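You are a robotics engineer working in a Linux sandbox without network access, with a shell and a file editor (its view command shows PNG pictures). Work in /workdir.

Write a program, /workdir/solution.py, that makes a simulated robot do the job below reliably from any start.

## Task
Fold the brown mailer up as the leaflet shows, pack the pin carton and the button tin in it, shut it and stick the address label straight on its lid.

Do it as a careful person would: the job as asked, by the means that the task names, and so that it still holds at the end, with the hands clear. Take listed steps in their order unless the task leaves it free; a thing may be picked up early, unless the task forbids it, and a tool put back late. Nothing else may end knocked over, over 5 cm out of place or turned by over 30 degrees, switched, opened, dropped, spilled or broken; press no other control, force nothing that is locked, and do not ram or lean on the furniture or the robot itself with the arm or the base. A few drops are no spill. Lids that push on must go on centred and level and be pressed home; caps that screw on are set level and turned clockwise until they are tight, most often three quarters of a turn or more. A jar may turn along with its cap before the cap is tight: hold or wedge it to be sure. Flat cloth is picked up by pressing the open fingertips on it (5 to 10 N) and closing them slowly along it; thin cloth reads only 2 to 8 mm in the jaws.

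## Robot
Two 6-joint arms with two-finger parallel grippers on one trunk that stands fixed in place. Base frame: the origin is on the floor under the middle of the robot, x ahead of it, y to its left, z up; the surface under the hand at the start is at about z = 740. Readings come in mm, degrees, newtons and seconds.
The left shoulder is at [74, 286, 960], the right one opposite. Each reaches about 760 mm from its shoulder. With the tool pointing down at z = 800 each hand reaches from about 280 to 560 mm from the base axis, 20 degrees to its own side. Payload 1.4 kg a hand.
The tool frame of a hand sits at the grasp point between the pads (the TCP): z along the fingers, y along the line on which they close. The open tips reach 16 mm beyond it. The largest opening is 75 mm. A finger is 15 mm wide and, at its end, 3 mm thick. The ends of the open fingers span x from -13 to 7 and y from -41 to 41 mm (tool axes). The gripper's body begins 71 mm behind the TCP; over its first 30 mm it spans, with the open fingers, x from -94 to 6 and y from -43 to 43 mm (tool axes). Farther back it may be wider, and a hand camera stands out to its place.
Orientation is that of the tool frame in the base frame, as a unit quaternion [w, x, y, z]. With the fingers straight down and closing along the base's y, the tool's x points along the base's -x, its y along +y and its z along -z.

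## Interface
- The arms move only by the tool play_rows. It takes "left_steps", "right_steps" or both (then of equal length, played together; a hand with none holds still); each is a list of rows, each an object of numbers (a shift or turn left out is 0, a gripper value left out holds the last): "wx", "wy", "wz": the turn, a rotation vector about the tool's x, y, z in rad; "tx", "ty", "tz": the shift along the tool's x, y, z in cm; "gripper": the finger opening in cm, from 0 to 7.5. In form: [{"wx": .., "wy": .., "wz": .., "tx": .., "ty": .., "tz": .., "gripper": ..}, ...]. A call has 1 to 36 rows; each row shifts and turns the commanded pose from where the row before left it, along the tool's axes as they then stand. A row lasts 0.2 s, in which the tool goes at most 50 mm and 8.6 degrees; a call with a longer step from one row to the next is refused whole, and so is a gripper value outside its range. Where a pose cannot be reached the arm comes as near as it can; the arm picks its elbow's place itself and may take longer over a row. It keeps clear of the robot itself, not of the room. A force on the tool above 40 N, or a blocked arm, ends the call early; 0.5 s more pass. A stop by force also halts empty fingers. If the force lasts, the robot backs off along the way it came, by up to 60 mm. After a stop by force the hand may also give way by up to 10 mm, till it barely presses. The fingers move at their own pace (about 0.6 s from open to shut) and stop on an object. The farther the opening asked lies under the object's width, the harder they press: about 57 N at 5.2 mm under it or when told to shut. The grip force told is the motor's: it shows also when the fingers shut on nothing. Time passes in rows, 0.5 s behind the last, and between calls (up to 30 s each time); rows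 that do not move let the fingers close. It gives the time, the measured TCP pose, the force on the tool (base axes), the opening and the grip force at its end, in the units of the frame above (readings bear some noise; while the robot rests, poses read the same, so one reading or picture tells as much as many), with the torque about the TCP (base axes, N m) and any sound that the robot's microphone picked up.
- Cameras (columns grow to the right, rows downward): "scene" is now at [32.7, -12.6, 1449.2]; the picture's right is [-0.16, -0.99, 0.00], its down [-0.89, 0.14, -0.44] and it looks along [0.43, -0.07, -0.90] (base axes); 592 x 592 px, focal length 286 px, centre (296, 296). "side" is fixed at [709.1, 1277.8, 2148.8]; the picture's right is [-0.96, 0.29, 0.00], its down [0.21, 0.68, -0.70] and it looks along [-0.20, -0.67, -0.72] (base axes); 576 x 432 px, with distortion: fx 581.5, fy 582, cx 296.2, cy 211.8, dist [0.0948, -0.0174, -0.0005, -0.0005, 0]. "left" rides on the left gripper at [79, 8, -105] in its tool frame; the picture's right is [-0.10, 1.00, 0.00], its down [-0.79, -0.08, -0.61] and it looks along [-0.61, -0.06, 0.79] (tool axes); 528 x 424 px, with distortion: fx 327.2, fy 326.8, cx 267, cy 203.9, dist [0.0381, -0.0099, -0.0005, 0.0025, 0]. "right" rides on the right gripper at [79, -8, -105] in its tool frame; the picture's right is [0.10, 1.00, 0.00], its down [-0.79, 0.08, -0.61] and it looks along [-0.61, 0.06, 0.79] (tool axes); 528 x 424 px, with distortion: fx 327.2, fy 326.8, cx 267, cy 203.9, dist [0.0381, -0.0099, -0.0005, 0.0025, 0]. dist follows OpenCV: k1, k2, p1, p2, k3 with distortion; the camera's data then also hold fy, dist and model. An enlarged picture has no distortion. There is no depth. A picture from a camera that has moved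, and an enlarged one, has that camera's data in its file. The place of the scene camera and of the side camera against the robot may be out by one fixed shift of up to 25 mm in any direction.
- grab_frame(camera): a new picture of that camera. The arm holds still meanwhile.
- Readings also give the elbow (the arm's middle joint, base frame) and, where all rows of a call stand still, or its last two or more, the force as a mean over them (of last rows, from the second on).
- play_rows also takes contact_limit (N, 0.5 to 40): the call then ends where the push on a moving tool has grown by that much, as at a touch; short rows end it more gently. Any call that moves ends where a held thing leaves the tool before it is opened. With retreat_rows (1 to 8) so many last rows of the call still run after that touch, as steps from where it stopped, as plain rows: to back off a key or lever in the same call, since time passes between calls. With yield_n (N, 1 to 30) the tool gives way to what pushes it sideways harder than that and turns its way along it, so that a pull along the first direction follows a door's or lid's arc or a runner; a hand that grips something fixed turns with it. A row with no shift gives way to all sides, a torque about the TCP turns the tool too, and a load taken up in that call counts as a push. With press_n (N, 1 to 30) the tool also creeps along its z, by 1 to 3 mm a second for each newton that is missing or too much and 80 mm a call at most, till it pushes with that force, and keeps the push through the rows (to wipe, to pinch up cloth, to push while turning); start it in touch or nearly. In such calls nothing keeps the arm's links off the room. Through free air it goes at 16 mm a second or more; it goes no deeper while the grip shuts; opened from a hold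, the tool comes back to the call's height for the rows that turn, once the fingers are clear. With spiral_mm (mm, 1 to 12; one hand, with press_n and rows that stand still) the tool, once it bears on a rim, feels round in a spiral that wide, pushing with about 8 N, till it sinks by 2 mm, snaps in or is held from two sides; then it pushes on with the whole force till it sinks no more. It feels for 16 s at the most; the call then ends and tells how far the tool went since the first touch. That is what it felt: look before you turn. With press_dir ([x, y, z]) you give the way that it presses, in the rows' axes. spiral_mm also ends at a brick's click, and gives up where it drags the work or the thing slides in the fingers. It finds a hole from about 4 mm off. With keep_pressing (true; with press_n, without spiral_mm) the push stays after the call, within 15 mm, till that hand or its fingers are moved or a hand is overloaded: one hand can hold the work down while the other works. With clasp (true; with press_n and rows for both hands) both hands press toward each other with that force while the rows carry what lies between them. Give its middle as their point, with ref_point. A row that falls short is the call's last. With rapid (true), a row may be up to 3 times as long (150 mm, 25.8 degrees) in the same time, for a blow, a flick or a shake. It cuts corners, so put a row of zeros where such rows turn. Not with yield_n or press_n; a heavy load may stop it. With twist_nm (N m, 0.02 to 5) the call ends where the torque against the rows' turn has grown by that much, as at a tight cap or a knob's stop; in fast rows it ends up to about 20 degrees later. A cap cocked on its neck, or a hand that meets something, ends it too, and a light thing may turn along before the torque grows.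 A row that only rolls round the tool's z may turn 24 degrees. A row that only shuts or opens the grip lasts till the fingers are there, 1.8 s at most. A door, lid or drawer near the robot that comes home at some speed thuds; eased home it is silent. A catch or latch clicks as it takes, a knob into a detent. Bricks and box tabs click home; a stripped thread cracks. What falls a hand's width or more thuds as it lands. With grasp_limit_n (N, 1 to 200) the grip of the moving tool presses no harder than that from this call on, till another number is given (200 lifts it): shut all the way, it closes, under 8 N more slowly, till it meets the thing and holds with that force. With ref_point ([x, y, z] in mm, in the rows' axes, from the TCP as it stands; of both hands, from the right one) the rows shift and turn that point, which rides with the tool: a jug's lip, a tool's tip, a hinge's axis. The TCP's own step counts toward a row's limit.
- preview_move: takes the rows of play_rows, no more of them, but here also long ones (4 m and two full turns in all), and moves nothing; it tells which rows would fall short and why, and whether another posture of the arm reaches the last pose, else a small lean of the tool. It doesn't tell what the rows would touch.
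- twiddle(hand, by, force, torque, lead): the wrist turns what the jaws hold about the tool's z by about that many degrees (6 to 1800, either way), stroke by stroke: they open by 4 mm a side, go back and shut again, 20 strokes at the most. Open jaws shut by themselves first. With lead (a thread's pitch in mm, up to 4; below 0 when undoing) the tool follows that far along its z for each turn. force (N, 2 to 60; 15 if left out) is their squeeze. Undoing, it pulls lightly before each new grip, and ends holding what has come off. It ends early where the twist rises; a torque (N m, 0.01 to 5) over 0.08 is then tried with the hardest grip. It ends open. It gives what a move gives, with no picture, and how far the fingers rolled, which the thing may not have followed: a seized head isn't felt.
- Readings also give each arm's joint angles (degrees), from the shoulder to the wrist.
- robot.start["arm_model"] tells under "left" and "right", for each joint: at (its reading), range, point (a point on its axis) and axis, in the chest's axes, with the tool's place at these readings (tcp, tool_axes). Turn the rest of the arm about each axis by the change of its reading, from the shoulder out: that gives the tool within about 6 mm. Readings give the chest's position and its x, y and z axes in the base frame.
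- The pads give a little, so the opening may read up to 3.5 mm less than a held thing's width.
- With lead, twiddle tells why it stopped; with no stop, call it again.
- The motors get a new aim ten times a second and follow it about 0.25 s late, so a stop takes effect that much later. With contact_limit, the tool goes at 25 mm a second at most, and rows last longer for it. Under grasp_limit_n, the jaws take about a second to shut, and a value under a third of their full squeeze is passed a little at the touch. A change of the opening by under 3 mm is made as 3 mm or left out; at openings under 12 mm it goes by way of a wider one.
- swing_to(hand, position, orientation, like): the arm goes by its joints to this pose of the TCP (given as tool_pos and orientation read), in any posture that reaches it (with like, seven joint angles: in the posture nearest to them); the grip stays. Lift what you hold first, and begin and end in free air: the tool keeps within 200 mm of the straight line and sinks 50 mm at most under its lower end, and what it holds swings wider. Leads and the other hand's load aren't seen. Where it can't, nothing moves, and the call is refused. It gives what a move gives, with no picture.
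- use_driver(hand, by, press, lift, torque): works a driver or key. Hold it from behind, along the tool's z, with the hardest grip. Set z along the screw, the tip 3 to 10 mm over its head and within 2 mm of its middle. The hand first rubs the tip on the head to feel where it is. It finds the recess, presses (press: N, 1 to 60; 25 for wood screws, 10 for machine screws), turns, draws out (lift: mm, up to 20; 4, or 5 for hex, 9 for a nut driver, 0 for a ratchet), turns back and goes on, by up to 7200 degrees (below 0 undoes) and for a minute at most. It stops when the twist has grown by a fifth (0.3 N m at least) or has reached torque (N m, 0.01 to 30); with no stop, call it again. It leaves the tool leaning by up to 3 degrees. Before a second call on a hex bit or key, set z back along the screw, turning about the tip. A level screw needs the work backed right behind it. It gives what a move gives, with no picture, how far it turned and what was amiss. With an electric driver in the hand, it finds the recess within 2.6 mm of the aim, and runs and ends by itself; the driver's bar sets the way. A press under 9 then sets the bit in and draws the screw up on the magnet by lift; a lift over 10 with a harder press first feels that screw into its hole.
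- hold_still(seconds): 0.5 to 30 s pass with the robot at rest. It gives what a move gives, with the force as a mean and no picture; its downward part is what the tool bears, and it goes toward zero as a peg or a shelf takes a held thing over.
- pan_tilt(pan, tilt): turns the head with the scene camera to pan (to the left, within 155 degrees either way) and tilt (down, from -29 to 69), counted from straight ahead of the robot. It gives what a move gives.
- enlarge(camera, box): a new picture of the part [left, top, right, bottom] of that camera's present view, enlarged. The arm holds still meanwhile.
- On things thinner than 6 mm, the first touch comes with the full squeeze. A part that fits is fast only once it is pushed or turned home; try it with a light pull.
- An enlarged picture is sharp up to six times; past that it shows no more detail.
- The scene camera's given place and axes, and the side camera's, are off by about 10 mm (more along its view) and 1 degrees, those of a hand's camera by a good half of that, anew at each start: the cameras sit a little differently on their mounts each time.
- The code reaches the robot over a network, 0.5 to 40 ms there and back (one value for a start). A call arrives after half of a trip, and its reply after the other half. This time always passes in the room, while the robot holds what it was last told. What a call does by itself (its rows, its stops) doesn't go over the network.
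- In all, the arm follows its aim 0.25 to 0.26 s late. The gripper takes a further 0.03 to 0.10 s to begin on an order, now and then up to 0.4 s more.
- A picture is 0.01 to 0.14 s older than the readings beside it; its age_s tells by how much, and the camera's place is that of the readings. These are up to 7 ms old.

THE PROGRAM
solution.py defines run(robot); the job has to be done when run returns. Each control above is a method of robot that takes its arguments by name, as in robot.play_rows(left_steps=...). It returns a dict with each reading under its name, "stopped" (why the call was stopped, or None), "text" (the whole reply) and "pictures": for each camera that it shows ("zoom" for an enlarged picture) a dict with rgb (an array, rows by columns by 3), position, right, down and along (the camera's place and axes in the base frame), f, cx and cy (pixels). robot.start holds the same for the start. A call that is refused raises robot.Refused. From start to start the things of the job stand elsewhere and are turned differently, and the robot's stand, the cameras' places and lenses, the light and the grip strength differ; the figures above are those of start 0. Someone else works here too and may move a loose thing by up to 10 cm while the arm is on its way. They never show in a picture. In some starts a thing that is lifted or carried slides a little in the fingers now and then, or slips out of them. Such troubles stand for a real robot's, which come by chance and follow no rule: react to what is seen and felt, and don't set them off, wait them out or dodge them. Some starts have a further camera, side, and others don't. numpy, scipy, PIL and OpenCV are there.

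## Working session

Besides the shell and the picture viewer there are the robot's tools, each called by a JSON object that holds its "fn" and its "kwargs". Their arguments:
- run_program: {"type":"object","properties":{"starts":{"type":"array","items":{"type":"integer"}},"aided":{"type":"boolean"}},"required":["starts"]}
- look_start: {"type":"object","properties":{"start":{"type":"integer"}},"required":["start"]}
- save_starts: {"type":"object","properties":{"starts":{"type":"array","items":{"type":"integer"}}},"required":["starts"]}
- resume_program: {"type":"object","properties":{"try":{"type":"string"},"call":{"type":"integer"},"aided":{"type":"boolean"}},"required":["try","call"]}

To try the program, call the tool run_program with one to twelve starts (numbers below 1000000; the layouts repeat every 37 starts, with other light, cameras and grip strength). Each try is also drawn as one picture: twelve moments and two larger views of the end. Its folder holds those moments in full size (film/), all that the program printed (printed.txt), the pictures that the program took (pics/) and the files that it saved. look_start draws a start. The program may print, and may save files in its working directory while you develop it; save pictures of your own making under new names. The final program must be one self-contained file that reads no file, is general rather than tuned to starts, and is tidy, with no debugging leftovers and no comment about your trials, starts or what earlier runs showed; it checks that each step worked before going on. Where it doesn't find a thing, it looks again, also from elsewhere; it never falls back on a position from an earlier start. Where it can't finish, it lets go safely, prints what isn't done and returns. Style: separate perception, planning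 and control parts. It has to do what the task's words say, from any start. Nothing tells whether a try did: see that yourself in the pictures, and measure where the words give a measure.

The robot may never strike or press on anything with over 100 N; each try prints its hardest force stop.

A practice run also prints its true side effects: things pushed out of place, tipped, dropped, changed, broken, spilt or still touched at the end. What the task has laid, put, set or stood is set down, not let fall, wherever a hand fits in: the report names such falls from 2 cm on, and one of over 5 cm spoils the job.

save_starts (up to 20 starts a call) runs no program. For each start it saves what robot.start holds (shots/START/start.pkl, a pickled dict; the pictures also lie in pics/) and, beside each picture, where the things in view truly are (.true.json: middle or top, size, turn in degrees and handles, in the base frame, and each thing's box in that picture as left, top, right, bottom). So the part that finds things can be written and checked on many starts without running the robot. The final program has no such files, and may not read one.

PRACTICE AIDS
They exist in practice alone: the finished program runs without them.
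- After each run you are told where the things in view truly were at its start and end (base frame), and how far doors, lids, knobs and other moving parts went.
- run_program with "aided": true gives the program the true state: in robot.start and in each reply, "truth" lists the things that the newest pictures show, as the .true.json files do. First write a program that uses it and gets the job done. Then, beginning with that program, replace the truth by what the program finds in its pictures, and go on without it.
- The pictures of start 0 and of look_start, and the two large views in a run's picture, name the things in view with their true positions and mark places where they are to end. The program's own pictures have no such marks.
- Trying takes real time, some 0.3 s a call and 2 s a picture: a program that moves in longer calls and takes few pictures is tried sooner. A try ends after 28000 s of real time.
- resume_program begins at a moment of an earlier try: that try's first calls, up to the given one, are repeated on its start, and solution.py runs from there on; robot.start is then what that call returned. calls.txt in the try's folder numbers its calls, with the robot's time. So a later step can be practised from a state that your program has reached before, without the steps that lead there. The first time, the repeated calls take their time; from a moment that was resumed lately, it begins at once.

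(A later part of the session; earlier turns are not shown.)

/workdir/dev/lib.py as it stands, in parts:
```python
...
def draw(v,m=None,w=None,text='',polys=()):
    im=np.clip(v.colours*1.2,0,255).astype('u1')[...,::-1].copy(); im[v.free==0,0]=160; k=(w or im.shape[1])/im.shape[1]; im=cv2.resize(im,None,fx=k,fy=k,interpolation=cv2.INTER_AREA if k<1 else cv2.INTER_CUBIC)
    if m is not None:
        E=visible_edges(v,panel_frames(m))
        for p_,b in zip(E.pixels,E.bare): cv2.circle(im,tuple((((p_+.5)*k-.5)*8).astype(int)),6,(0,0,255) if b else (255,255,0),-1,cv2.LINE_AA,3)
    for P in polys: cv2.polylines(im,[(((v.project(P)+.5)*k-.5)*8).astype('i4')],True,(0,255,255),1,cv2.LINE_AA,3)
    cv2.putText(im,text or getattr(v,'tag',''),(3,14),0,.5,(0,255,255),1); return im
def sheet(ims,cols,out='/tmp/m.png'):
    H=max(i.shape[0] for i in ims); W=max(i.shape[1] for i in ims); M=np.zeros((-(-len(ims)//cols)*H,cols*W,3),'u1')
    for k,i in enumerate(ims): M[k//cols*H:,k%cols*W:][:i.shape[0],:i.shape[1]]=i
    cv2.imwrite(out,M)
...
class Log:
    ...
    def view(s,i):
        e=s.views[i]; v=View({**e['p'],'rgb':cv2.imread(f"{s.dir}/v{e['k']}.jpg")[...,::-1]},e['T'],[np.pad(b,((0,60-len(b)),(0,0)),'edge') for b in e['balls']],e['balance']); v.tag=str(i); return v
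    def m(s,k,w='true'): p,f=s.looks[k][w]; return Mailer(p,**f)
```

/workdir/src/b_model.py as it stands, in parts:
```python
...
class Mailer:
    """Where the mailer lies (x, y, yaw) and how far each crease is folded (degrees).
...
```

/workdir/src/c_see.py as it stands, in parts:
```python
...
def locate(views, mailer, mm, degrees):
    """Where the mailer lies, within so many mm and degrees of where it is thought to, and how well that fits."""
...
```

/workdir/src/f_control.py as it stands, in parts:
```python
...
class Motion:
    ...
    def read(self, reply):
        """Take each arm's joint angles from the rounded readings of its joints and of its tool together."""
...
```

```bash
cd /workdir && cat dev/lib.py; grep -vE '^[0-9]+ t=' runs/140_start41/trace.txt | cut -c1-200 | head -30; ls runs/140_start41/pics | head -20
```

```text
import sys,pickle,re,glob,json,time
for _f in sorted(glob.glob('/workdir/src/*.py')): exec(compile(open(_f).read(),_f,'exec'))
np.set_printoptions(suppress=True,linewidth=200,precision=1,legacy="1.25")
def layout(i):
    o={}
    for f in glob.glob(f'/workdir/shots/{i}/pics/*.true.json'):
        d=json.load(open(f)); d=d if isinstance(d,list) else d.get('things',d)
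        for t in d: o[t['name']]=t
    return o
def shot(i): return pickle.load(open(f'/workdir/shots/{i}/start.pkl','rb'))
def offline(i,edge=300,leaf=760):
    st=shot(i);tr=layout(i);W=World()
    for n in ('pin carton','button tin'):
        if n in tr: t=tr[n]; W.things[n]=Prism(level_frame([*t['centre'][:2],t['yaw']],748.5),rectangle(*t['size'][:2]),17)
    if 'address label' in tr: t=tr['address label']; W.things['feeder']=Prism(level_frame([*t['centre'][:2],t['yaw']],777.5)@frame([0,28,0]),rectangle(120,143),75)
    W.things['leaflet']=Prism(frame([leaf+30,30,880]),rectangle(60,420),280)
    W.edge=np.array([1,0,-float(edge)]); b=tr['brown mailer']; W.mailer=Mailer([*b['centre'][:2],b['yaw']])
    return W,Planner(W,[Arm(st,h) for h in HANDS])
def settle_plan(W,P,ways,say=True):
    for k in range(8):
        t=time.time();s,h=ways(W.mailer);p=P.here(s,h)
        if p:
            if say: print(' ok',p.arm.hand,p.stroke.poses[0][:3,2],p.stroke.poses[0][:3,3],W.mailer.place,'hold' if p.hold else '',p.hold.poses[2][:3,3] if p.hold else '',round(time.time()-t,1))
            return p
        p,pl=P.shift(s,h)
        if say: print('   drag',p.arm.hand,pl,'lift' if (pl==W.mailer.place).all() else 'press' if p.stroke.work[-1].force is not None else 'grip',round(time.time()-t,1))
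        W.mailer=(p.stroke.leave[-1].shape or W.mailer).but(pl)
    raise Trouble('drags')
def selfcheck(st,m):
    out=[]
    for s,p in zip(st.steps,Arm.hand_balls(st.poses,st.openings)):
        R=Arm.RADII[:len(p)]; sh=s.shape or m
        d=sh.distances(p)-R; d[among(st.touches)|sh.flat,:34]=999; a,b=np.unravel_index(d.argmin(),d.shape)
        out.append(f"{d.min():.0f}:{list(PANELS)[a]}/{b}")
    return ' '.join(out)
def reachmap(P,S,arm=1,rs=range(300,640,40),step=15):
    a=P.arms[arm]; print('yaw-bearing ',' '.join(f'{y:4d}' for y in range(-180,180,step)))
    for r in rs:
        b=-30*a.side; pl=np.array([[a.shoulder[0]+r*cosd(b),a.shoulder[1]+r*sind(b),y+b] for y in range(-180,180,step)])
        sl=np.max([P.slack(a,st,level_frame(pl,741.4)) for st in S],0); print(f'{r:11d} ',' '.join(f'{s:4.0f}' if s>2.5 else '   .' for s in sl))
def load_ck(run,n):
    import io,zlib,base64
    class U(pickle.Unpickler):
        def persistent_load(s,k): return globals().get(k)
    g={}; exec(open(f'/workdir/runs/{run}/ck{n}.txt').read(),g)
    return U(io.BytesIO(zlib.decompress(base64.b64decode(g['STATE'])))).load()[0]
def placemap(P,S,H=None,xs=(380,440,500,560),ys=(-80,0,80),step=20,margin=0):
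    th=P.world.things; P.world.things={}; e=P.world.edge; P.world.edge=np.array([1,0,-320.])
    print('     yaw ',' '.join(f'{y:4d}' for y in range(-180,180,step)))
    for x in xs:
        for y in ys:
            out=[]
            for yaw in range(-180,180,step):
                p=P.choose(S,H,level_frame([[x,y,yaw]],741.4),margin)[1]
                out.append('   '+(p.arm.hand[0] if p else '.'))
            print(f'{x:4d} {y:4d}',' '.join(out))
    P.world.things=th; P.world.edge=e
def chk(P,S,H=None): p=P.here(S,H); print(len(S),H and len(H),P.here(S) is not None,p and (p.arm.hand,p.stroke.poses[2][:3,2]),p and p.hold and p.hold.poses[2][:3,2:].T.ravel()); return p
def pairs(P,S,H):
    b=P.world.mailer.base
    def fit(X): return [(a,s,P.try_stroke(a,s,b,0)) for a in P.arms for s in X if P.slack(a,s,b[None])[0]>2.5 and P.try_stroke(a,s,b,0) is not None]
    out=[]
    for (a,s,B),(h,t,O) in product(fit(S),fit(H)):
        if a is not h:
            D=norm(B[:,:,None]-O[len(t.work)-1])-Arm.RADII[:,None]-Arm.RADII
            out.append((D.min().round(),np.unravel_index(D.argmin(),D.shape),a.hand,s.poses[2][:3,2],t.poses[2][:3,2:].T.ravel()))
    for o in sorted(out,key=lambda o:-o[0])[:4]: print(o)
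def pm(P,S,H=None,xs=(400,440,480),ys=(-60,0,60),tag=''):
    W=P.world; print(tag,len(S),H and len(H)); th,e=W.things,W.edge; W.things=World().things; W.things['leaflet']=W.things['leaflet'].at(frame([1300,0,890])); W.edge=np.array([1,0,-320.])
    for x in xs:
        print(x,' | '.join(''.join((lambda p:(p.arm.hand[0] if p else '.'))(P.choose(S,H,level_frame([[x,y,yaw]],741.4),4)[1]).translate(str.maketrans('lr.','LR_') if yaw==-90 else {}) for yaw in range(-170,0,10)) for y in ys))
    W.things,W.edge=th,e
def load_views(path):
    d=pickle.load(open(path if path[0]=='/' else f'/workdir/runs/{path}.pkl','rb')); V=[]
    for e in d['views']:
        v=View({**e['p'],'rgb':cv2.imdecode(e['png'],1)},e['T'],[np.pad(b,((0,60-len(b)),(0,0)),'edge') for b in e['balls']],e['balance']); v.tag=e['tag']; V.append(v)
    return V,d
def draw(v,m=None,w=None,text='',polys=()):
    im=np.clip(v.colours*1.2,0,255).astype('u1')[...,::-1].copy(); im[v.free==0,0]=160; k=(w or im.shape[1])/im.shape[1]; im=cv2.resize(im,None,fx=k,fy=k,interpolation=cv2.INTER_AREA if k<1 else cv2.INTER_CUBIC)
    if m is not None:
        E=visible_edges(v,panel_frames(m))
        for p_,b in zip(E.pixels,E.bare): cv2.circle(im,tuple((((p_+.5)*k-.5)*8).astype(int)),6,(0,0,255) if b else (255,255,0),-1,cv2.LINE_AA,3)
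    for P in polys: cv2.polylines(im,[(((v.project(P)+.5)*k-.5)*8).astype('i4')],True,(0,255,255),1,cv2.LINE_AA,3)
    cv2.putText(im,text or getattr(v,'tag',''),(3,14),0,.5,(0,255,255),1); return im
def sheet(ims,cols,out='/tmp/m.png'):
    H=max(i.shape[0] for i in ims); W=max(i.shape[1] for i in ims); M=np.zeros((-(-len(ims)//cols)*H,cols*W,3),'u1')
    for k,i in enumerate(ims): M[k//cols*H:,k%cols*W:][:i.shape[0],:i.shape[1]]=i
    cv2.imwrite(out,M)
def offline(i):
    st=shot(i);tr=layout(i);W=World(); A=[Arm(st,h) for h in HANDS]; V=[]; b=tr['brown mailer']; W.mailer=m=Mailer([*b['centre'][:2],b['yaw']])
    for c,p in st['pictures'].items():
        if c in HANDS: continue
        v=View(p,camera_frame(p),[a.balls(a.q,75)[0] for a in A])
        for a in A: v.cover(np.linspace(*linkage(a.q,a.side)[1][1:3],5),np.full(5,75.)); v.cover(a.balls(a.q,75)[0,52:57],np.full(5,70.))
        m2,sh=locate([v],m,60,0); v.T=m.base@inverse(m2.base)@v.T; V.append(v)
    W.edge=find_table_edge(V[:1]); W.things['leaflet']=find_leaflet(V)
    for n in ('pin carton','button tin'):
        if n in tr: t=tr[n]; W.things[n]=Prism(level_frame([*t['centre'][:2],t['yaw']],748.5),rectangle(*t['size'][:2]),17)
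    if 'address label' in tr: t=tr['address label']; W.label=level_frame([*t['centre'][:2],t['yaw']],815); W.things['feeder']=Prism(W.label@frame([0,28,-37.5]),rectangle(120,143),75)
    return W,Planner(W,A)
def topview(W,ms=(),text=''):
    im=np.zeros((200,300,3),'u1'); f=lambda P:(np.c_[(675-P[:,1])/4.5,(930-P[:,0])/4.5]*8).astype('i4')
    im[:int((930+W.edge[2])/4.5)]=(40,70,40)
    for n,s in W.things.items():
        if s: cv2.fillPoly(im,[f(apply(s.T,s.outline-(110*EZ if n=='leaflet' else 0)))],(200,200,200),8,3)
    for m,c in zip(ms,[(60,120,190),(0,255,255),(255,255,0),(255,0,255)]*9):
        for n in PANELS: cv2.polylines(im,[f(apply(m.base@m.folded(n),HULLS[n]))],True,c,1,8,3)
    cv2.putText(im,text,(3,14),0,.5,(0,255,255),1); return im
class Log:
    def __init__(s,run):
        s.dir=glob.glob(f'/workdir/runs/{run}*')[0]; s.__dict__.update(pickle.load(open(s.dir+'/log.pkl','rb'))); s.files=sorted(glob.glob(s.dir+'/pics/*zoom.png'),key=lambda f:int(f.split('/')[-1].split('_')[0]))
    def view(s,i):
        e=s.views[i]; v=View({**e['p'],'rgb':cv2.imread(f"{s.dir}/v{e['k']}.jpg")[...,::-1]},e['T'],[np.pad(b,((0,60-len(b)),(0,0)),'edge') for b in e['balls']],e['balance']); v.tag=str(i); return v
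    def m(s,k,w='true'): p,f=s.looks[k][w]; return Mailer(p,**f)
cal [ 400.  -250.5 -102. ] [ 403. -144.   21.] 252
   fit label 70 d [-0.8 -0.3  0. ] [0.  0.  1.1] q=0.99 err [-237.2  262.3    0. ] -56.6 tilt 0
    address label err [-237.9  262.8] -57.7 at [257. -41. 815.]
   fit pin carton 76 d [ 0.5 -0.7  0. ] [ 0.   0.  -0.3] q=0.87 err [-120.3  983.     0.5] -59.8 tilt 0
    pin carton err [-120.3  983. ] -59.8 at [ 827. -530.  748.]
   fit button tin 82 d [-0.5  1.1  0. ] [0.  0.  0.3] q=0.85 err [-273.3  818.2    0.5] -59.4 tilt 0
    button tin err [-273.3  818.2] -59.4 at [ 839. -360.  748.]
TROUBLE the mailer cannot be made out
TROUBLE the mailer cannot be made out
000_left.json
000_left.png
000_right.json
000_right.png
000_scene.json
000_scene.png
000_side.json
000_side.png
004_zoom.json
004_zoom.png
007_zoom.json
007_zoom.png
010_zoom.json
010_zoom.png
012_zoom.json
012_zoom.png
015_zoom.json
015_zoom.png
017_zoom.json
017_zoom.png
```

```bash
cd /workdir && cat dev/h.py; cat exp/s1.py; cat mk.sh
```

```text
# ---- dev harness
import pickle,time,re,base64,zlib,io
np.set_printoptions(suppress=True,linewidth=200,precision=1,legacy="1.25")
NM={'front wall':'front','back wall':'back','lid':'lid','tuck flap':'tuck'}
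for a,b in (('left','L'),('right','R')):
    NM.update({a+' outer wall':'outer'+b,a+' wall top':'top'+b,a+' inner wall':'inner'+b,a+' back ear':'back_ear'+b,a+' front ear':'front_ear'+b,a+' lid wing':'wing'+b})
def sh(f): return ' '.join(f"{k.replace('front_ear','fe').replace('back_ear','be').replace('outer','o').replace('inner','i').replace('top','t').replace('wing','w')}={v:.0f}" for k,v in f.items() if abs(v)>1.5)
T0=time.time(); CAP=3900
class Spy:
    def __init__(s,r): s.r=r; s.start=r.start; s.n=0; s.zooms=0; s.tr={}; s.ang={}; s.note(r.start); s.ims=[]; s.cams={}; s.t=0
    def note(s,r):
        s.seen={}; s.t=r.get('time_s',getattr(s,'t',0))
        for t in r.get('truth',[]):
            s.tr[t['name']]=t
            if t['name'][13:] in NM: s.seen[NM[t['name'][13:]]]=t['now']
        s.ang.update(s.seen)
    def __getattr__(s,k):
        def f(**kw):
            if time.time()-T0>CAP: raise TimeoutError('cap')
            s.n+=1; s.zooms+=k=="enlarge"; r=getattr(s.r,k)(**kw); s.note(r)
            if k=='play_rows':
                ex=[l for l in r['text'].split('\n') if l and not re.match(r'(left_|right_|time_s|chest|head|left joints|right joints|truth|stops so far)',l)]
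                if ex: say('   !',s.n,str(ex)[:130])
            return r
        return f
    def mailer(s):
        b=s.tr['brown mailer']; return Mailer([*b['centre'][:2],b['yaw']],**s.ang)
    def pic(s,tag,cams=('scene','side'),c=None,rad=200):
        c=apply(JOBS[0].mailer.base,[0,20,50]) if c is None else c
        for cam in cams:
            if cam in HANDS: im=s.grab_frame(camera=cam)['pictures'][cam]['rgb']
            else:
                if cam not in s.cams:
                    try: s.cams[cam]=s.grab_frame(camera=cam)['pictures'][cam]
                    except Exception: s.cams[cam]=None
                p=s.cams[cam]
                if p is None: continue
                d=c-p['position'];z=d@p['along'];u=d@p['right']/z*p['f']+p['cx'];v=d@p['down']/z*p['f']+p['cy'];w=rad/z*p['f']
                im=s.enlarge(camera=cam,box=[int(u-w),int(v-w*.75),int(u+w),int(v+w*.75)])['pictures']['zoom']['rgb']
            im=cv2.cvtColor(im,cv2.COLOR_RGB2BGR);h=im.shape[0];k=min(h,int(im.shape[1]*.75));im=cv2.resize(im[(h-k)//2:(h+k)//2],(400,300),interpolation=cv2.INTER_AREA)
            cv2.putText(im,tag,(3,14),0,.5,(0,255,255),1);s.ims.append(im)
    def done(s):
        if s.ims:
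            n=min(4,len(s.ims))
            ims=s.ims+[0*s.ims[0]]*(-len(s.ims)%n);cv2.imwrite('m.png',np.vstack([np.hstack(ims[i:i+n]) for i in range(0,len(ims),n)]))
class P_(pickle.Pickler):
    def persistent_id(s,o):
        if isinstance(o,Spy): return 'spy'
        if isinstance(o,type) and globals().get(o.__name__) is o and o.__module__==__name__: return o.__name__
class U_(pickle.Unpickler):
    def persistent_load(s,k): return s.spy if k=='spy' else globals()[k]
SUM=[]; QLOG=[]
QUIET=False
def say(*a): QUIET or print(*a); print(*a,file=TR,flush=True); SUM.append(' '.join(map(str,a)))
STATE=None; VERBOSE=False; PICS=None
def stepwise(mo,spy):
    f=Motion.follow
    def follow(self,arm,steps,base,**kw):
        if not VERBOSE or len(steps)>30: return f(self,arm,steps,base,**kw)
        for st in steps:
            old=dict(spy.ang); ok=f(self,arm,[st],base,**kw); r=self.reply; m=spy.mailer(); iB=inverse(m.base)
            print(f"    {spy.n} {arm.hand[0]} tip={apply(iB@arm.pose,TIP).round()} e={(iB[:3,:3]@(apply(arm.pose,TIP)-apply(arm.aimed,TIP))).round()} F={(iB[:3,:3]@r[arm.hand+'_ft_force']).round()} w={arm.opening:.0f}/{r[arm.hand+'_finger_force']:.0f} B={apply(inverse(base),m.base[:3,3])[:2].round()},{wrap(m.place[2]-bearing(base[:3,0])):.0f},{spy.tr['brown mailer']['tilt']}",sh({k:v for k,v in spy.seen.items() if abs(v-old.get(k,0))>1}))
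            if PICS and len(steps)>3: spy.pic(str(spy.n),PICS,rad=150)
            if not ok: return False
        return True
    Motion.follow=follow
_rd=Motion.read; TR=open('trace.txt','w'); OLD={}
def _read(s,r):
    before=[a.q.copy() for a in s.arms]; op=[a.opening for a in s.arms]; _rd(s,r); spy=SPY[0]; j=JOBS[0]
    if j.mailer is None or j.world.label is None: return
    m=tm() if spy.tr else j.mailer; iB=inverse(m.base); o=f'{spy.n} t={spy.t:.0f}'
    for a,q,w in zip(s.arms,before,op):
        if abs(a.q-q).max()>.004 or abs(a.opening-w)>1:
            o+=f" {a.hand[0]} tip={apply(iB@a.pose,TIP).round()} e={(iB[:3,:3]@(apply(a.pose,TIP)-apply(a.aimed,TIP))).round()} F={(iB[:3,:3]@r[a.hand+'_ft_force']).round()} w={a.opening:.0f}"
    if spy.tr: o+=f" B={m.place.round()},{spy.tr['brown mailer']['tilt']} "+' '.join(sh({k:99}).replace('99',f'{v:.0f}') for k,v in spy.seen.items() if abs(v-OLD.get(k,0))>1.5); OLD.update({k:v for k,v in spy.seen.items() if abs(v-OLD.get(k,0))>1.5})
    lb=spy.tr.get('address label')
    if lb and OLD.get('lb',lb['centre']+[lb['yaw']])!=lb['centre']+[lb['yaw']]: T=iB@true('address label'); o+=f" LB={T[:3,3].round()},{bearing(T[:3,0]):.0f},{lb['tilt']}"
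    if lb: OLD['lb']=lb['centre']+[lb['yaw']]
    print(re.sub(r'\.(?=[ \]])','',re.sub(' +',' ',o)).replace('[ ','['),r['stopped'] or '',file=TR,flush=True)
Motion.read=_read
VLOG=[]; LOOKS=[]; SPY=[]; JOBS=[]
_vi=View.__init__
def _vinit(s,picture,T,balls=(),balance=None):
    s.k=len(VLOG); cv2.imwrite(f'v{s.k}.jpg',picture['rgb'][...,::-1],[cv2.IMWRITE_JPEG_QUALITY,96,cv2.IMWRITE_JPEG_SAMPLING_FACTOR,cv2.IMWRITE_JPEG_SAMPLING_FACTOR_444])
    VLOG.append(dict(k=s.k,n=SPY[0].n,p={k:v for k,v in picture.items() if k!='rgb'},T=T,balls=balls,balance=balance)); _vi(s,picture,T,balls,balance)
View.__init__=_vinit
def dump(): pickle.dump(dict(views=VLOG,looks=LOOKS,fits=FITS),open('log.pkl','wb'))
def save(s):
    spy=SPY[0]; b=io.BytesIO(); r=s.motion.reply; s.motion.reply={k:v for k,v in r.items() if k!='pictures'}
    P_(b).dump((s.__dict__,spy.n,spy.tr,spy.ang)); open(f'ck{spy.n}.txt','w').write('STATE='+repr(base64.b64encode(zlib.compress(b.getvalue())))+'\n')
_sl=Job.slide
def _slide(s,r): say('  slide to',r[-1].round()); _sl(s,r)
Job.slide=_slide
_pf=Hands.perform
def perform(s,plan,*a,**k):
    T=plan.stroke.poses[0]; print(file=TR,end='\n',*(f"  do {plan.arm.hand[0]} z={T[:3,2].round(1)} at={T[:3,3].round()} n={len(plan.stroke.steps)}",'hold '+str(plan.hold.poses[2][:3,3].round()) if plan.hold else ''))
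    return _pf(s,plan,*a,**k)
Hands.perform=perform
TRUST=True
def hook(j):
    spy=SPY[0]; look=Lookout.look; cal=Lookout.calibrate; fi=Lookout.find_item; fl=Lookout.find_label
    def true(n):
        t=spy.tr[n]; return j.D@level_frame([*t['centre'][:2],t['yaw']],t['centre'][2])
    def tm():
        T=true('brown mailer'); m=spy.mailer().but([*T[:2,3],bearing(T[:3,0])]); tl=spy.tr['brown mailer']['tilt']
        if tl>3 and m['back']<60: m=m.but(rear=tl); m=m.but(m.place-np.r_[m.base[:2,:2]@m.folded('base')[:2,3],0])
        return m
    j_=dict(last=None)
    def calibrate_(s):
        cal(s)
        if spy.tr: j.D=j.mailer.base@inverse(spy.mailer().base); say('cal',j.mailer.place,spy.mailer().place,round(spy.t))
        save(j)
    def look_(s,*a,**k):
        n0=len(VLOG); pred=j.mailer; del QLOG[:]
        if not TRUST: globals()['track']=lambda views,l,m:(m,1)
        look(s,*a,**k); est=j.mailer; t=tm() if spy.tr else est; last=getattr(j,'last',pred)
        LOOKS.append(dict(views=list(range(n0,len(VLOG))),n=spy.n,things={k:(v.T,v.outline,v.thickness) for k,v in j.world.things.items()},tilt=spy.tr['brown mailer']['tilt'] if spy.tr else 0,**{k:(m.place,m.folds) for k,m in dict(pred=pred,est=est,true=t,last=last).items()}))
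        if not TRUST: j.world.mailer=t
        j.last=j.mailer
        err=sh({k:est[k]-t[k] for k in t.folds if abs(est[k]-t[k])>(7 if 'ear' in k else 4)})+(' P'+str(est.place-t.place) if norm((est.place-t.place)[:2])>2.5 or abs(wrap(est.place[2]-t.place[2]))>1 else '')
        say(f"#{spy.n} t={spy.t:.0f}",t.place.round() if gap(t.base,last.base)[0]>3 else '',sh({k:v+1e-3*0 for k,v in t.folds.items() if abs(v-last[k])>2.5}),'TILT' if LOOKS[-1]['tilt']>3 else '','ERR '+err if TRUST and err else '',QLOG if len(QLOG)>1 or QLOG[0]<.8 else ''); save(j); dump()
    def cmp(n,T):
        if n in spy.tr: d=inverse(true(n))@T; say('   ',n,'err',d[:2,3],round(wrap(bearing(d[:3,0]),180),1),'at',true(n)[:3,3].round())
    def fi_(s,n,*a,**k): fi(s,n,*a,**k); cmp(n,j.world.things[n].T)
    def fl_(s): fl(s); cmp('address label',j.world.label)
    Lookout.look,Lookout.calibrate,Lookout.find_item,Lookout.find_label=look_,calibrate_,fi_,fl_
    globals().update(true=true,tm=tm)
STATES={}; run0=run
def tell(*a): print(*a,file=TR,flush=True)
_tk=track
def track(*a): m,q=_tk(*a); QLOG.append(round(q,2)); return m,q
_dp=displaced
def displaced(v,m):
    r=_dp(v,m); t=tm() if SPY[0].tr else r
    if r is not m or t.offset(m)>6: say('   glance',v[0].k,'moved',round(r.offset(m)),'true',round(t.offset(m)),'left',round(t.offset(r)))
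    return r
_ft=fit_thing; FITS=[]
def fit_thing(v,n,T,s):
    R,q=_ft(v,n,T,s); d=inverse(T)@R; k='address label' if n=='label' else n; e=''
    FITS.append(dict(views=[x.k for x in v],Ts=[x.T for x in v],name=n,T=T,s=s,true=true(k) if k in SPY[0].tr else None))
    if k in SPY[0].tr: E=inverse(true(k))@R; e=f"err {E[:3,3]} {wrap(bearing(E[:3,0]),180):.1f} tilt {SPY[0].tr[k]['tilt']}"
    say('   fit',n,v[0].k,'d',d[:3,3],np.degrees(rotvec(d)),f'q={q:.2f}',e); return R,q
_ti=Trouble.__init__
def _tinit(s,*a): Exception.__init__(s,*a); print('TROUBLE',SPY[0].n,*a); tell('TROUBLE',*a)
Trouble.__init__=_tinit
def whole(job,spy,first=0,last=99):
    st=dict(list(job.steps().items())[first:last]); J=Job
    class Fake:
        def __getattr__(s,k): globals()['Job']=J; return getattr(job,k)
        def steps(s): globals()['Job']=J; return st
    globals()['Job']=lambda r:Fake(); run0(spy.r)
    if spy.tr: m=spy.mailer(); iB=inverse(tm().base); print('END',sh(m.folds),*[f"{n[-6:]} {(iB@true(n))[:3,3].round()} {bearing((iB@true(n))[:3,0]):.0f}" for n in ('address label',*ITEMS)])
def run(robot):
    global STATE; t=robot.start['time_s']; STATE=STATES[min(STATES,key=lambda k:abs(k-t))] if t>1 else None
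    spy=Spy(robot); SPY.append(spy); job=Job.__new__(Job) if STATE else Job(spy); hook(job); JOBS.append(job); t0=time.time(); stepwise(None,spy)
    if STATE:
        u=U_(io.BytesIO(zlib.decompress(base64.b64decode(STATE)))); u.spy=spy
        d,spy.n,tr,ang=u.load(); job.__dict__.update(d); spy.tr={**tr,**spy.tr}; spy.ang={**ang,**spy.ang}
    try: main(job,spy)
    except Exception:
        import traceback; print(traceback.format_exc()[-400:] if 'Trouble' not in traceback.format_exc()[-100:] else traceback.format_exc()[-80:])
    dump(); spy.done(); print('real',round(time.time()-t0),'cpu',round(time.process_time()))
QUIET=True
def main(j,spy): whole(j,spy)
#!/bin/bash
# mk.sh exp/file [run call]...
cd /workdir; f=$1; shift; { cat src/*.py dev/h.py
while [ $# -gt 0 ]; do cat runs/$1/ck$2.txt; echo "STATES[$(awk -v n=$2 '$1==n{print $2}' runs/$1/calls.txt)]=STATE"; shift 2; done; cat $f; } > solution.py; python3 -m py_compile solution.py
```

```bash
cd /workdir && cat > /tmp/a.py <<'E'
exec(open('dev/lib.py').read())
L=Log('140_start41')
ims=[]
for i in range(8):
    v=L.view(i); m,s=locate([v],Mailer([410,40,0]),270,180); print(i,L.views[i]['n'],m.place,s, v.balance)
    ims.append(draw(v,m,400,f'{i} {s:.2f}'))
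sheet(ims,4)
E
python3 /tmp/a.py
```

```text
0 3 [ 400.  -250.5 -103. ] 0.8814338042491333 [1.  1.  0.9]
1 5 [ 398.  -250.5 -102. ] 0.8897097074032714 [1.  1.  0.9]
2 7 [ 398. -161.   17.] 0.3012831146569596 [1. 1. 1.]
3 9 [ 404. -167.   14.] 0.49806669508059 [1. 1. 1.]
4 11 [ 413.5 -163.5   16. ] 0.5296401934525401 [1. 1. 1.]
5 13 [ 416.  -158.5   17. ] 0.39954898002336625 [1. 1. 1.]
6 15 [ 410. -161.   17.] 0.4380300616480641 [1. 1. 1.]
7 17 [ 421.5 -164.5   18. ] 0.5104783785711858 [1. 1. 1.]
```

View /tmp/m.png

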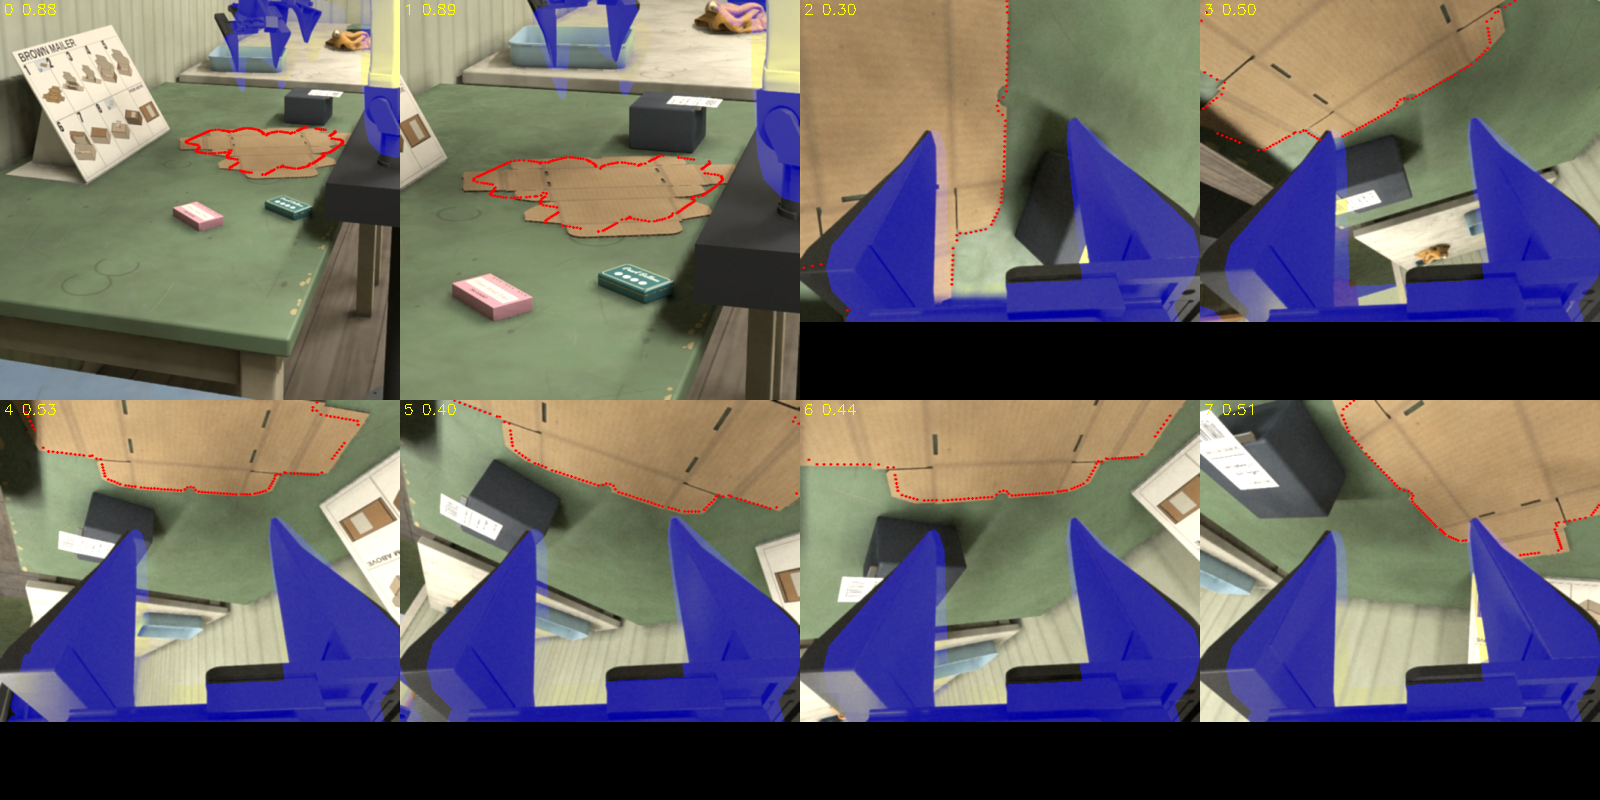

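```bash
cd /workdir && cat > /tmp/a.py <<'E'
import glob,json,re,numpy as np
seen={}
for f in glob.glob('shots/*/pics/000_scene.json')+glob.glob('runs/*/pics/000_scene.json'):
    n=int(re.search(r'(?:shots/|start)(\d+)',f).group(1)); d=json.load(open(f)); 
    s=f.replace('scene','side'); s=json.load(open(s)) if glob.glob(s) else None
    seen[n]=(d,s)
for n in sorted(seen):
    d,s=seen[n]; print(n,np.round(d['position']),np.round(d['along'],2),round(d['f']),'|',s and (np.round(s['position']),round(s['f'])))
E
python3 /tmp/a.py; cat runs/140_start41/pics/000_scene.json; sed -n '/^class Eyes/,$p' src/f_control.py
```

```text
0 [  33.  -13. 1449.] [ 0.44 -0.07 -0.9 ] 286 | (array([ 709., 1278., 2149.]), 582)
1 [  37.    5. 1452.] [ 0.47  0.03 -0.88] 263 | (array([ 464., 1064., 2130.]), 582)
2 [  20. 2068. 1504.] [ 0.22 -0.92 -0.32] 813 | (array([ 484., 1506., 1350.]), 582)
3 [  44.  -21. 1461.] [ 0.54 -0.13 -0.83] 256 | (array([ 639., 1021., 2197.]), 582)
4 [  31.   -4. 1447.] [ 0.41 -0.02 -0.91] 279 | (array([ 585., 1572., 1408.]), 582)
5 [  36.   -7. 1451.] [ 0.46 -0.04 -0.89] 307 | (array([ 787., 1673., 1221.]), 582)
6 [  35.   11. 1451.] [ 0.45  0.06 -0.89] 227 | (array([ 209., 1234., 1650.]), 582)
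7 [  45.    8. 1459.] [ 0.54  0.05 -0.84] 270 | (array([ 518., 1314., 1922.]), 582)
8 [  24.   -8. 1443.] [ 0.36 -0.04 -0.93] 230 | (array([ -369., -3802.,  2237.]), 582)
9 [  38.   23. 1455.] [ 0.48  0.13 -0.86] 298 | (array([ 754., 1675., 1223.]), 582)
10 [  27.  -29. 1448.] [ 0.4  -0.16 -0.9 ] 274 | (array([ -277., -3420.,  1834.]), 582)
11 [  34.   14. 1451.] [ 0.45  0.08 -0.89] 222 | (array([ 573., 1480., 1530.]), 582)
12 [  39.   14. 1454.] [ 0.49  0.08 -0.87] 305 | (array([ -342., -3746.,  1714.]), 582)
13 [  31.   21. 1449.] [ 0.43  0.12 -0.9 ] 244 | (array([ -249., -3050.,  2037.]), 582)
14 [  43.   -3. 1457.] [ 0.52 -0.02 -0.85] 297 | (array([ 521., 1043., 2127.]), 582)
15 [  34.   16. 1450.] [ 0.44  0.09 -0.89] 235 | (array([  -35., -2663.,  1984.]), 582)
16 [  21.   21. 1443.] [ 0.35  0.11 -0.93] 295 | (array([  -92., -2270.,  1410.]), 582)
17 [  44.   21. 1460.] [ 0.53  0.13 -0.84] 296 | (array([ 438., 2272., 1874.]), 582)
18 [  27.    4. 1445.] [ 0.39  0.02 -0.92] 300 | (array([ 435., 1525., 1222.]), 582)
19 [  38.    7. 1453.] [ 0.48  0.04 -0.88] 259 | (array([  90., 1659., 1232.]), 582)
20 [ -35. 1502. 1289.] [ 0.33 -0.89 -0.32] 813 | (array([-681., 2106., 1441.]), 582)
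21 [  47.   15. 1462.] [ 0.56  0.09 -0.83] 234 | (array([ 930., 1779., 1299.]), 582)
22 [  43.    7. 1457.] [ 0.52  0.04 -0.85] 301 | (array([ 568., 1865., 1742.]), 582)
23 [  64.   -7. 1481.] [ 0.71 -0.05 -0.71] 246 | (array([ 738., 2026., 1393.]), 582)
24 [  44.  -26. 1462.] [ 0.54 -0.16 -0.83] 226 | (array([ 276., 1524., 1637.]), 582)
25 [  31.   11. 1448.] [ 0.42  0.06 -0.91] 239 | (array([ -502., -3594.,  1919.]), 582)
26 [  43.   31. 1461.] [ 0.53  0.18 -0.83] 231 | (array([ 838., 2290., 1258.]), 582)
27 [  41.  -10. 1455.] [ 0.5  -0.06 -0.86] 280 | (array([ 492., 1365., 1411.]), 582)
28 [  57.   -2. 1472.] [ 0.64 -0.01 -0.77] 285 | (array([ -738., -3251.,  2157.]), 582)
29 [ -37. 1017. 1299.] [ 0.37 -0.83 -0.41] 700 | (array([-898., 1665., 2093.]), 582)
30 [  52.  -12. 1466.] [ 0.6  -0.08 -0.8 ] 243 | (array([ 867., 1334., 2202.]), 582)
31 [  37.   12. 1452.] [ 0.47  0.07 -0.88] 266 | (array([ 469., 1425., 1370.]), 582)
32 [  40.   13. 1455.] [ 0.5   0.07 -0.87] 284 | (array([ -286., -2479.,  1756.]), 582)
33 [  40.   28. 1458.] [ 0.51  0.17 -0.85] 278 | (array([ 449., 1668., 1223.]), 582)
34 [  31.   -5. 1447.] [ 0.41 -0.03 -0.91] 286 | (array([ 183., 1063., 1610.]), 582)
35 [  48.   11. 1462.] [ 0.56  0.07 -0.82] 261 | (array([ 219., 1121., 1503.]), 582)
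36 [  37.   13. 1453.] [ 0.47  0.07 -0.88] 300 | (array([ 870., 1481., 2181.]), 582)
37 [  32.  -14. 1448.] [ 0.43 -0.08 -0.9 ] 267 | (array([ 505., 1479., 1380.]), 582)
38 [  41.    6. 1455.] [ 0.5   0.03 -0.87] 307 | (array([ 543., 2088., 2125.]), 582)
39 [  40.   23. 1457.] [ 0.51  0.14 -0.85] 251 | (array([ 793., 2162., 1298.]), 582)
40 [  54.  -22. 1471.] [ 0.62 -0.14 -0.77] 236 | (array([ 757., 1361., 1793.]), 582)
41 [ -24. 1553. 1293.] [ 0.24 -0.94 -0.26] 813 | (array([ -421., -3279.,  1364.]), 582)
45 [  24.  -10. 1443.] [ 0.36 -0.05 -0.93] 246 | (array([ 477., 1468., 1350.]), 582)
53 [  22.   18. 1443.] [ 0.35  0.09 -0.93] 244 | (array([ 747., 2254., 1338.]), 582)
59 [  42.    6. 1456.] [ 0.51  0.03 -0.86] 256 | (array([ 613., 1414., 1808.]), 582)
68 [  40.   14. 1456.] [ 0.5   0.08 -0.86] 247 | (array([ 645., 1511., 1551.]), 582)
71 [  40.   -8. 1454.] [ 0.49 -0.04 -0.87] 257 | (array([ 543., 1118., 2133.]), 582)
{"position": [-24.2, 1552.7, 1293.1], "right": [-0.9688, -0.2479, 0.0], "down": [-0.0638, 0.2493, -0.9663], "along": [0.2396, -0.9362, -0.2573], "f": 813.3, "cx": 296.0, "cy": 296.0, "age_s": 0.019}class Eyes:
    """Takes views, and keeps what has been learnt about the cameras."""

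    def __init__(self, robot, arms):
        self.robot, self.arms = robot, {arm.hand: arm for arm in arms}
        pictures = robot.start["pictures"]
        self.lenses = {name: (each["f"], [each["cx"], each["cy"]], each["rgb"].shape[1::-1]) for name, each in pictures.items()}
        self.fixed = {name: camera_frame(each) for name, each in pictures.items() if name not in HANDS}
        self.balances = {}

    def view(self, camera, points=None):
        """What a camera sees, enlarged to some points if they are given."""
        arm, (f, middle, size) = self.arms.get(camera), self.lenses[camera]
        T, low, high = arm.camera_at(arm.q, arm.way) if arm else self.fixed[camera], np.zeros(2), np.array(size)
        if points is not None:
            local = apply(inverse(T), points)
            pixels = local[:, :2] / np.maximum(local[:, 2:], 1) * f + middle
            low = np.clip(pixels.min(0), 0, high - 60)
            high = np.clip(pixels.max(0), low + 60, high)
        picture = self.robot.enlarge(camera=camera, box=[int(each) for each in (*low, *high)])["pictures"]["zoom"]
        balls = [each.balls(each.q + each.strain(each.q), each.opening)[0] for each in self.arms.values()]
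        view = View(picture, T, balls, self.balances.get(camera))
        self.balances[camera] = view.balance
        return view
```

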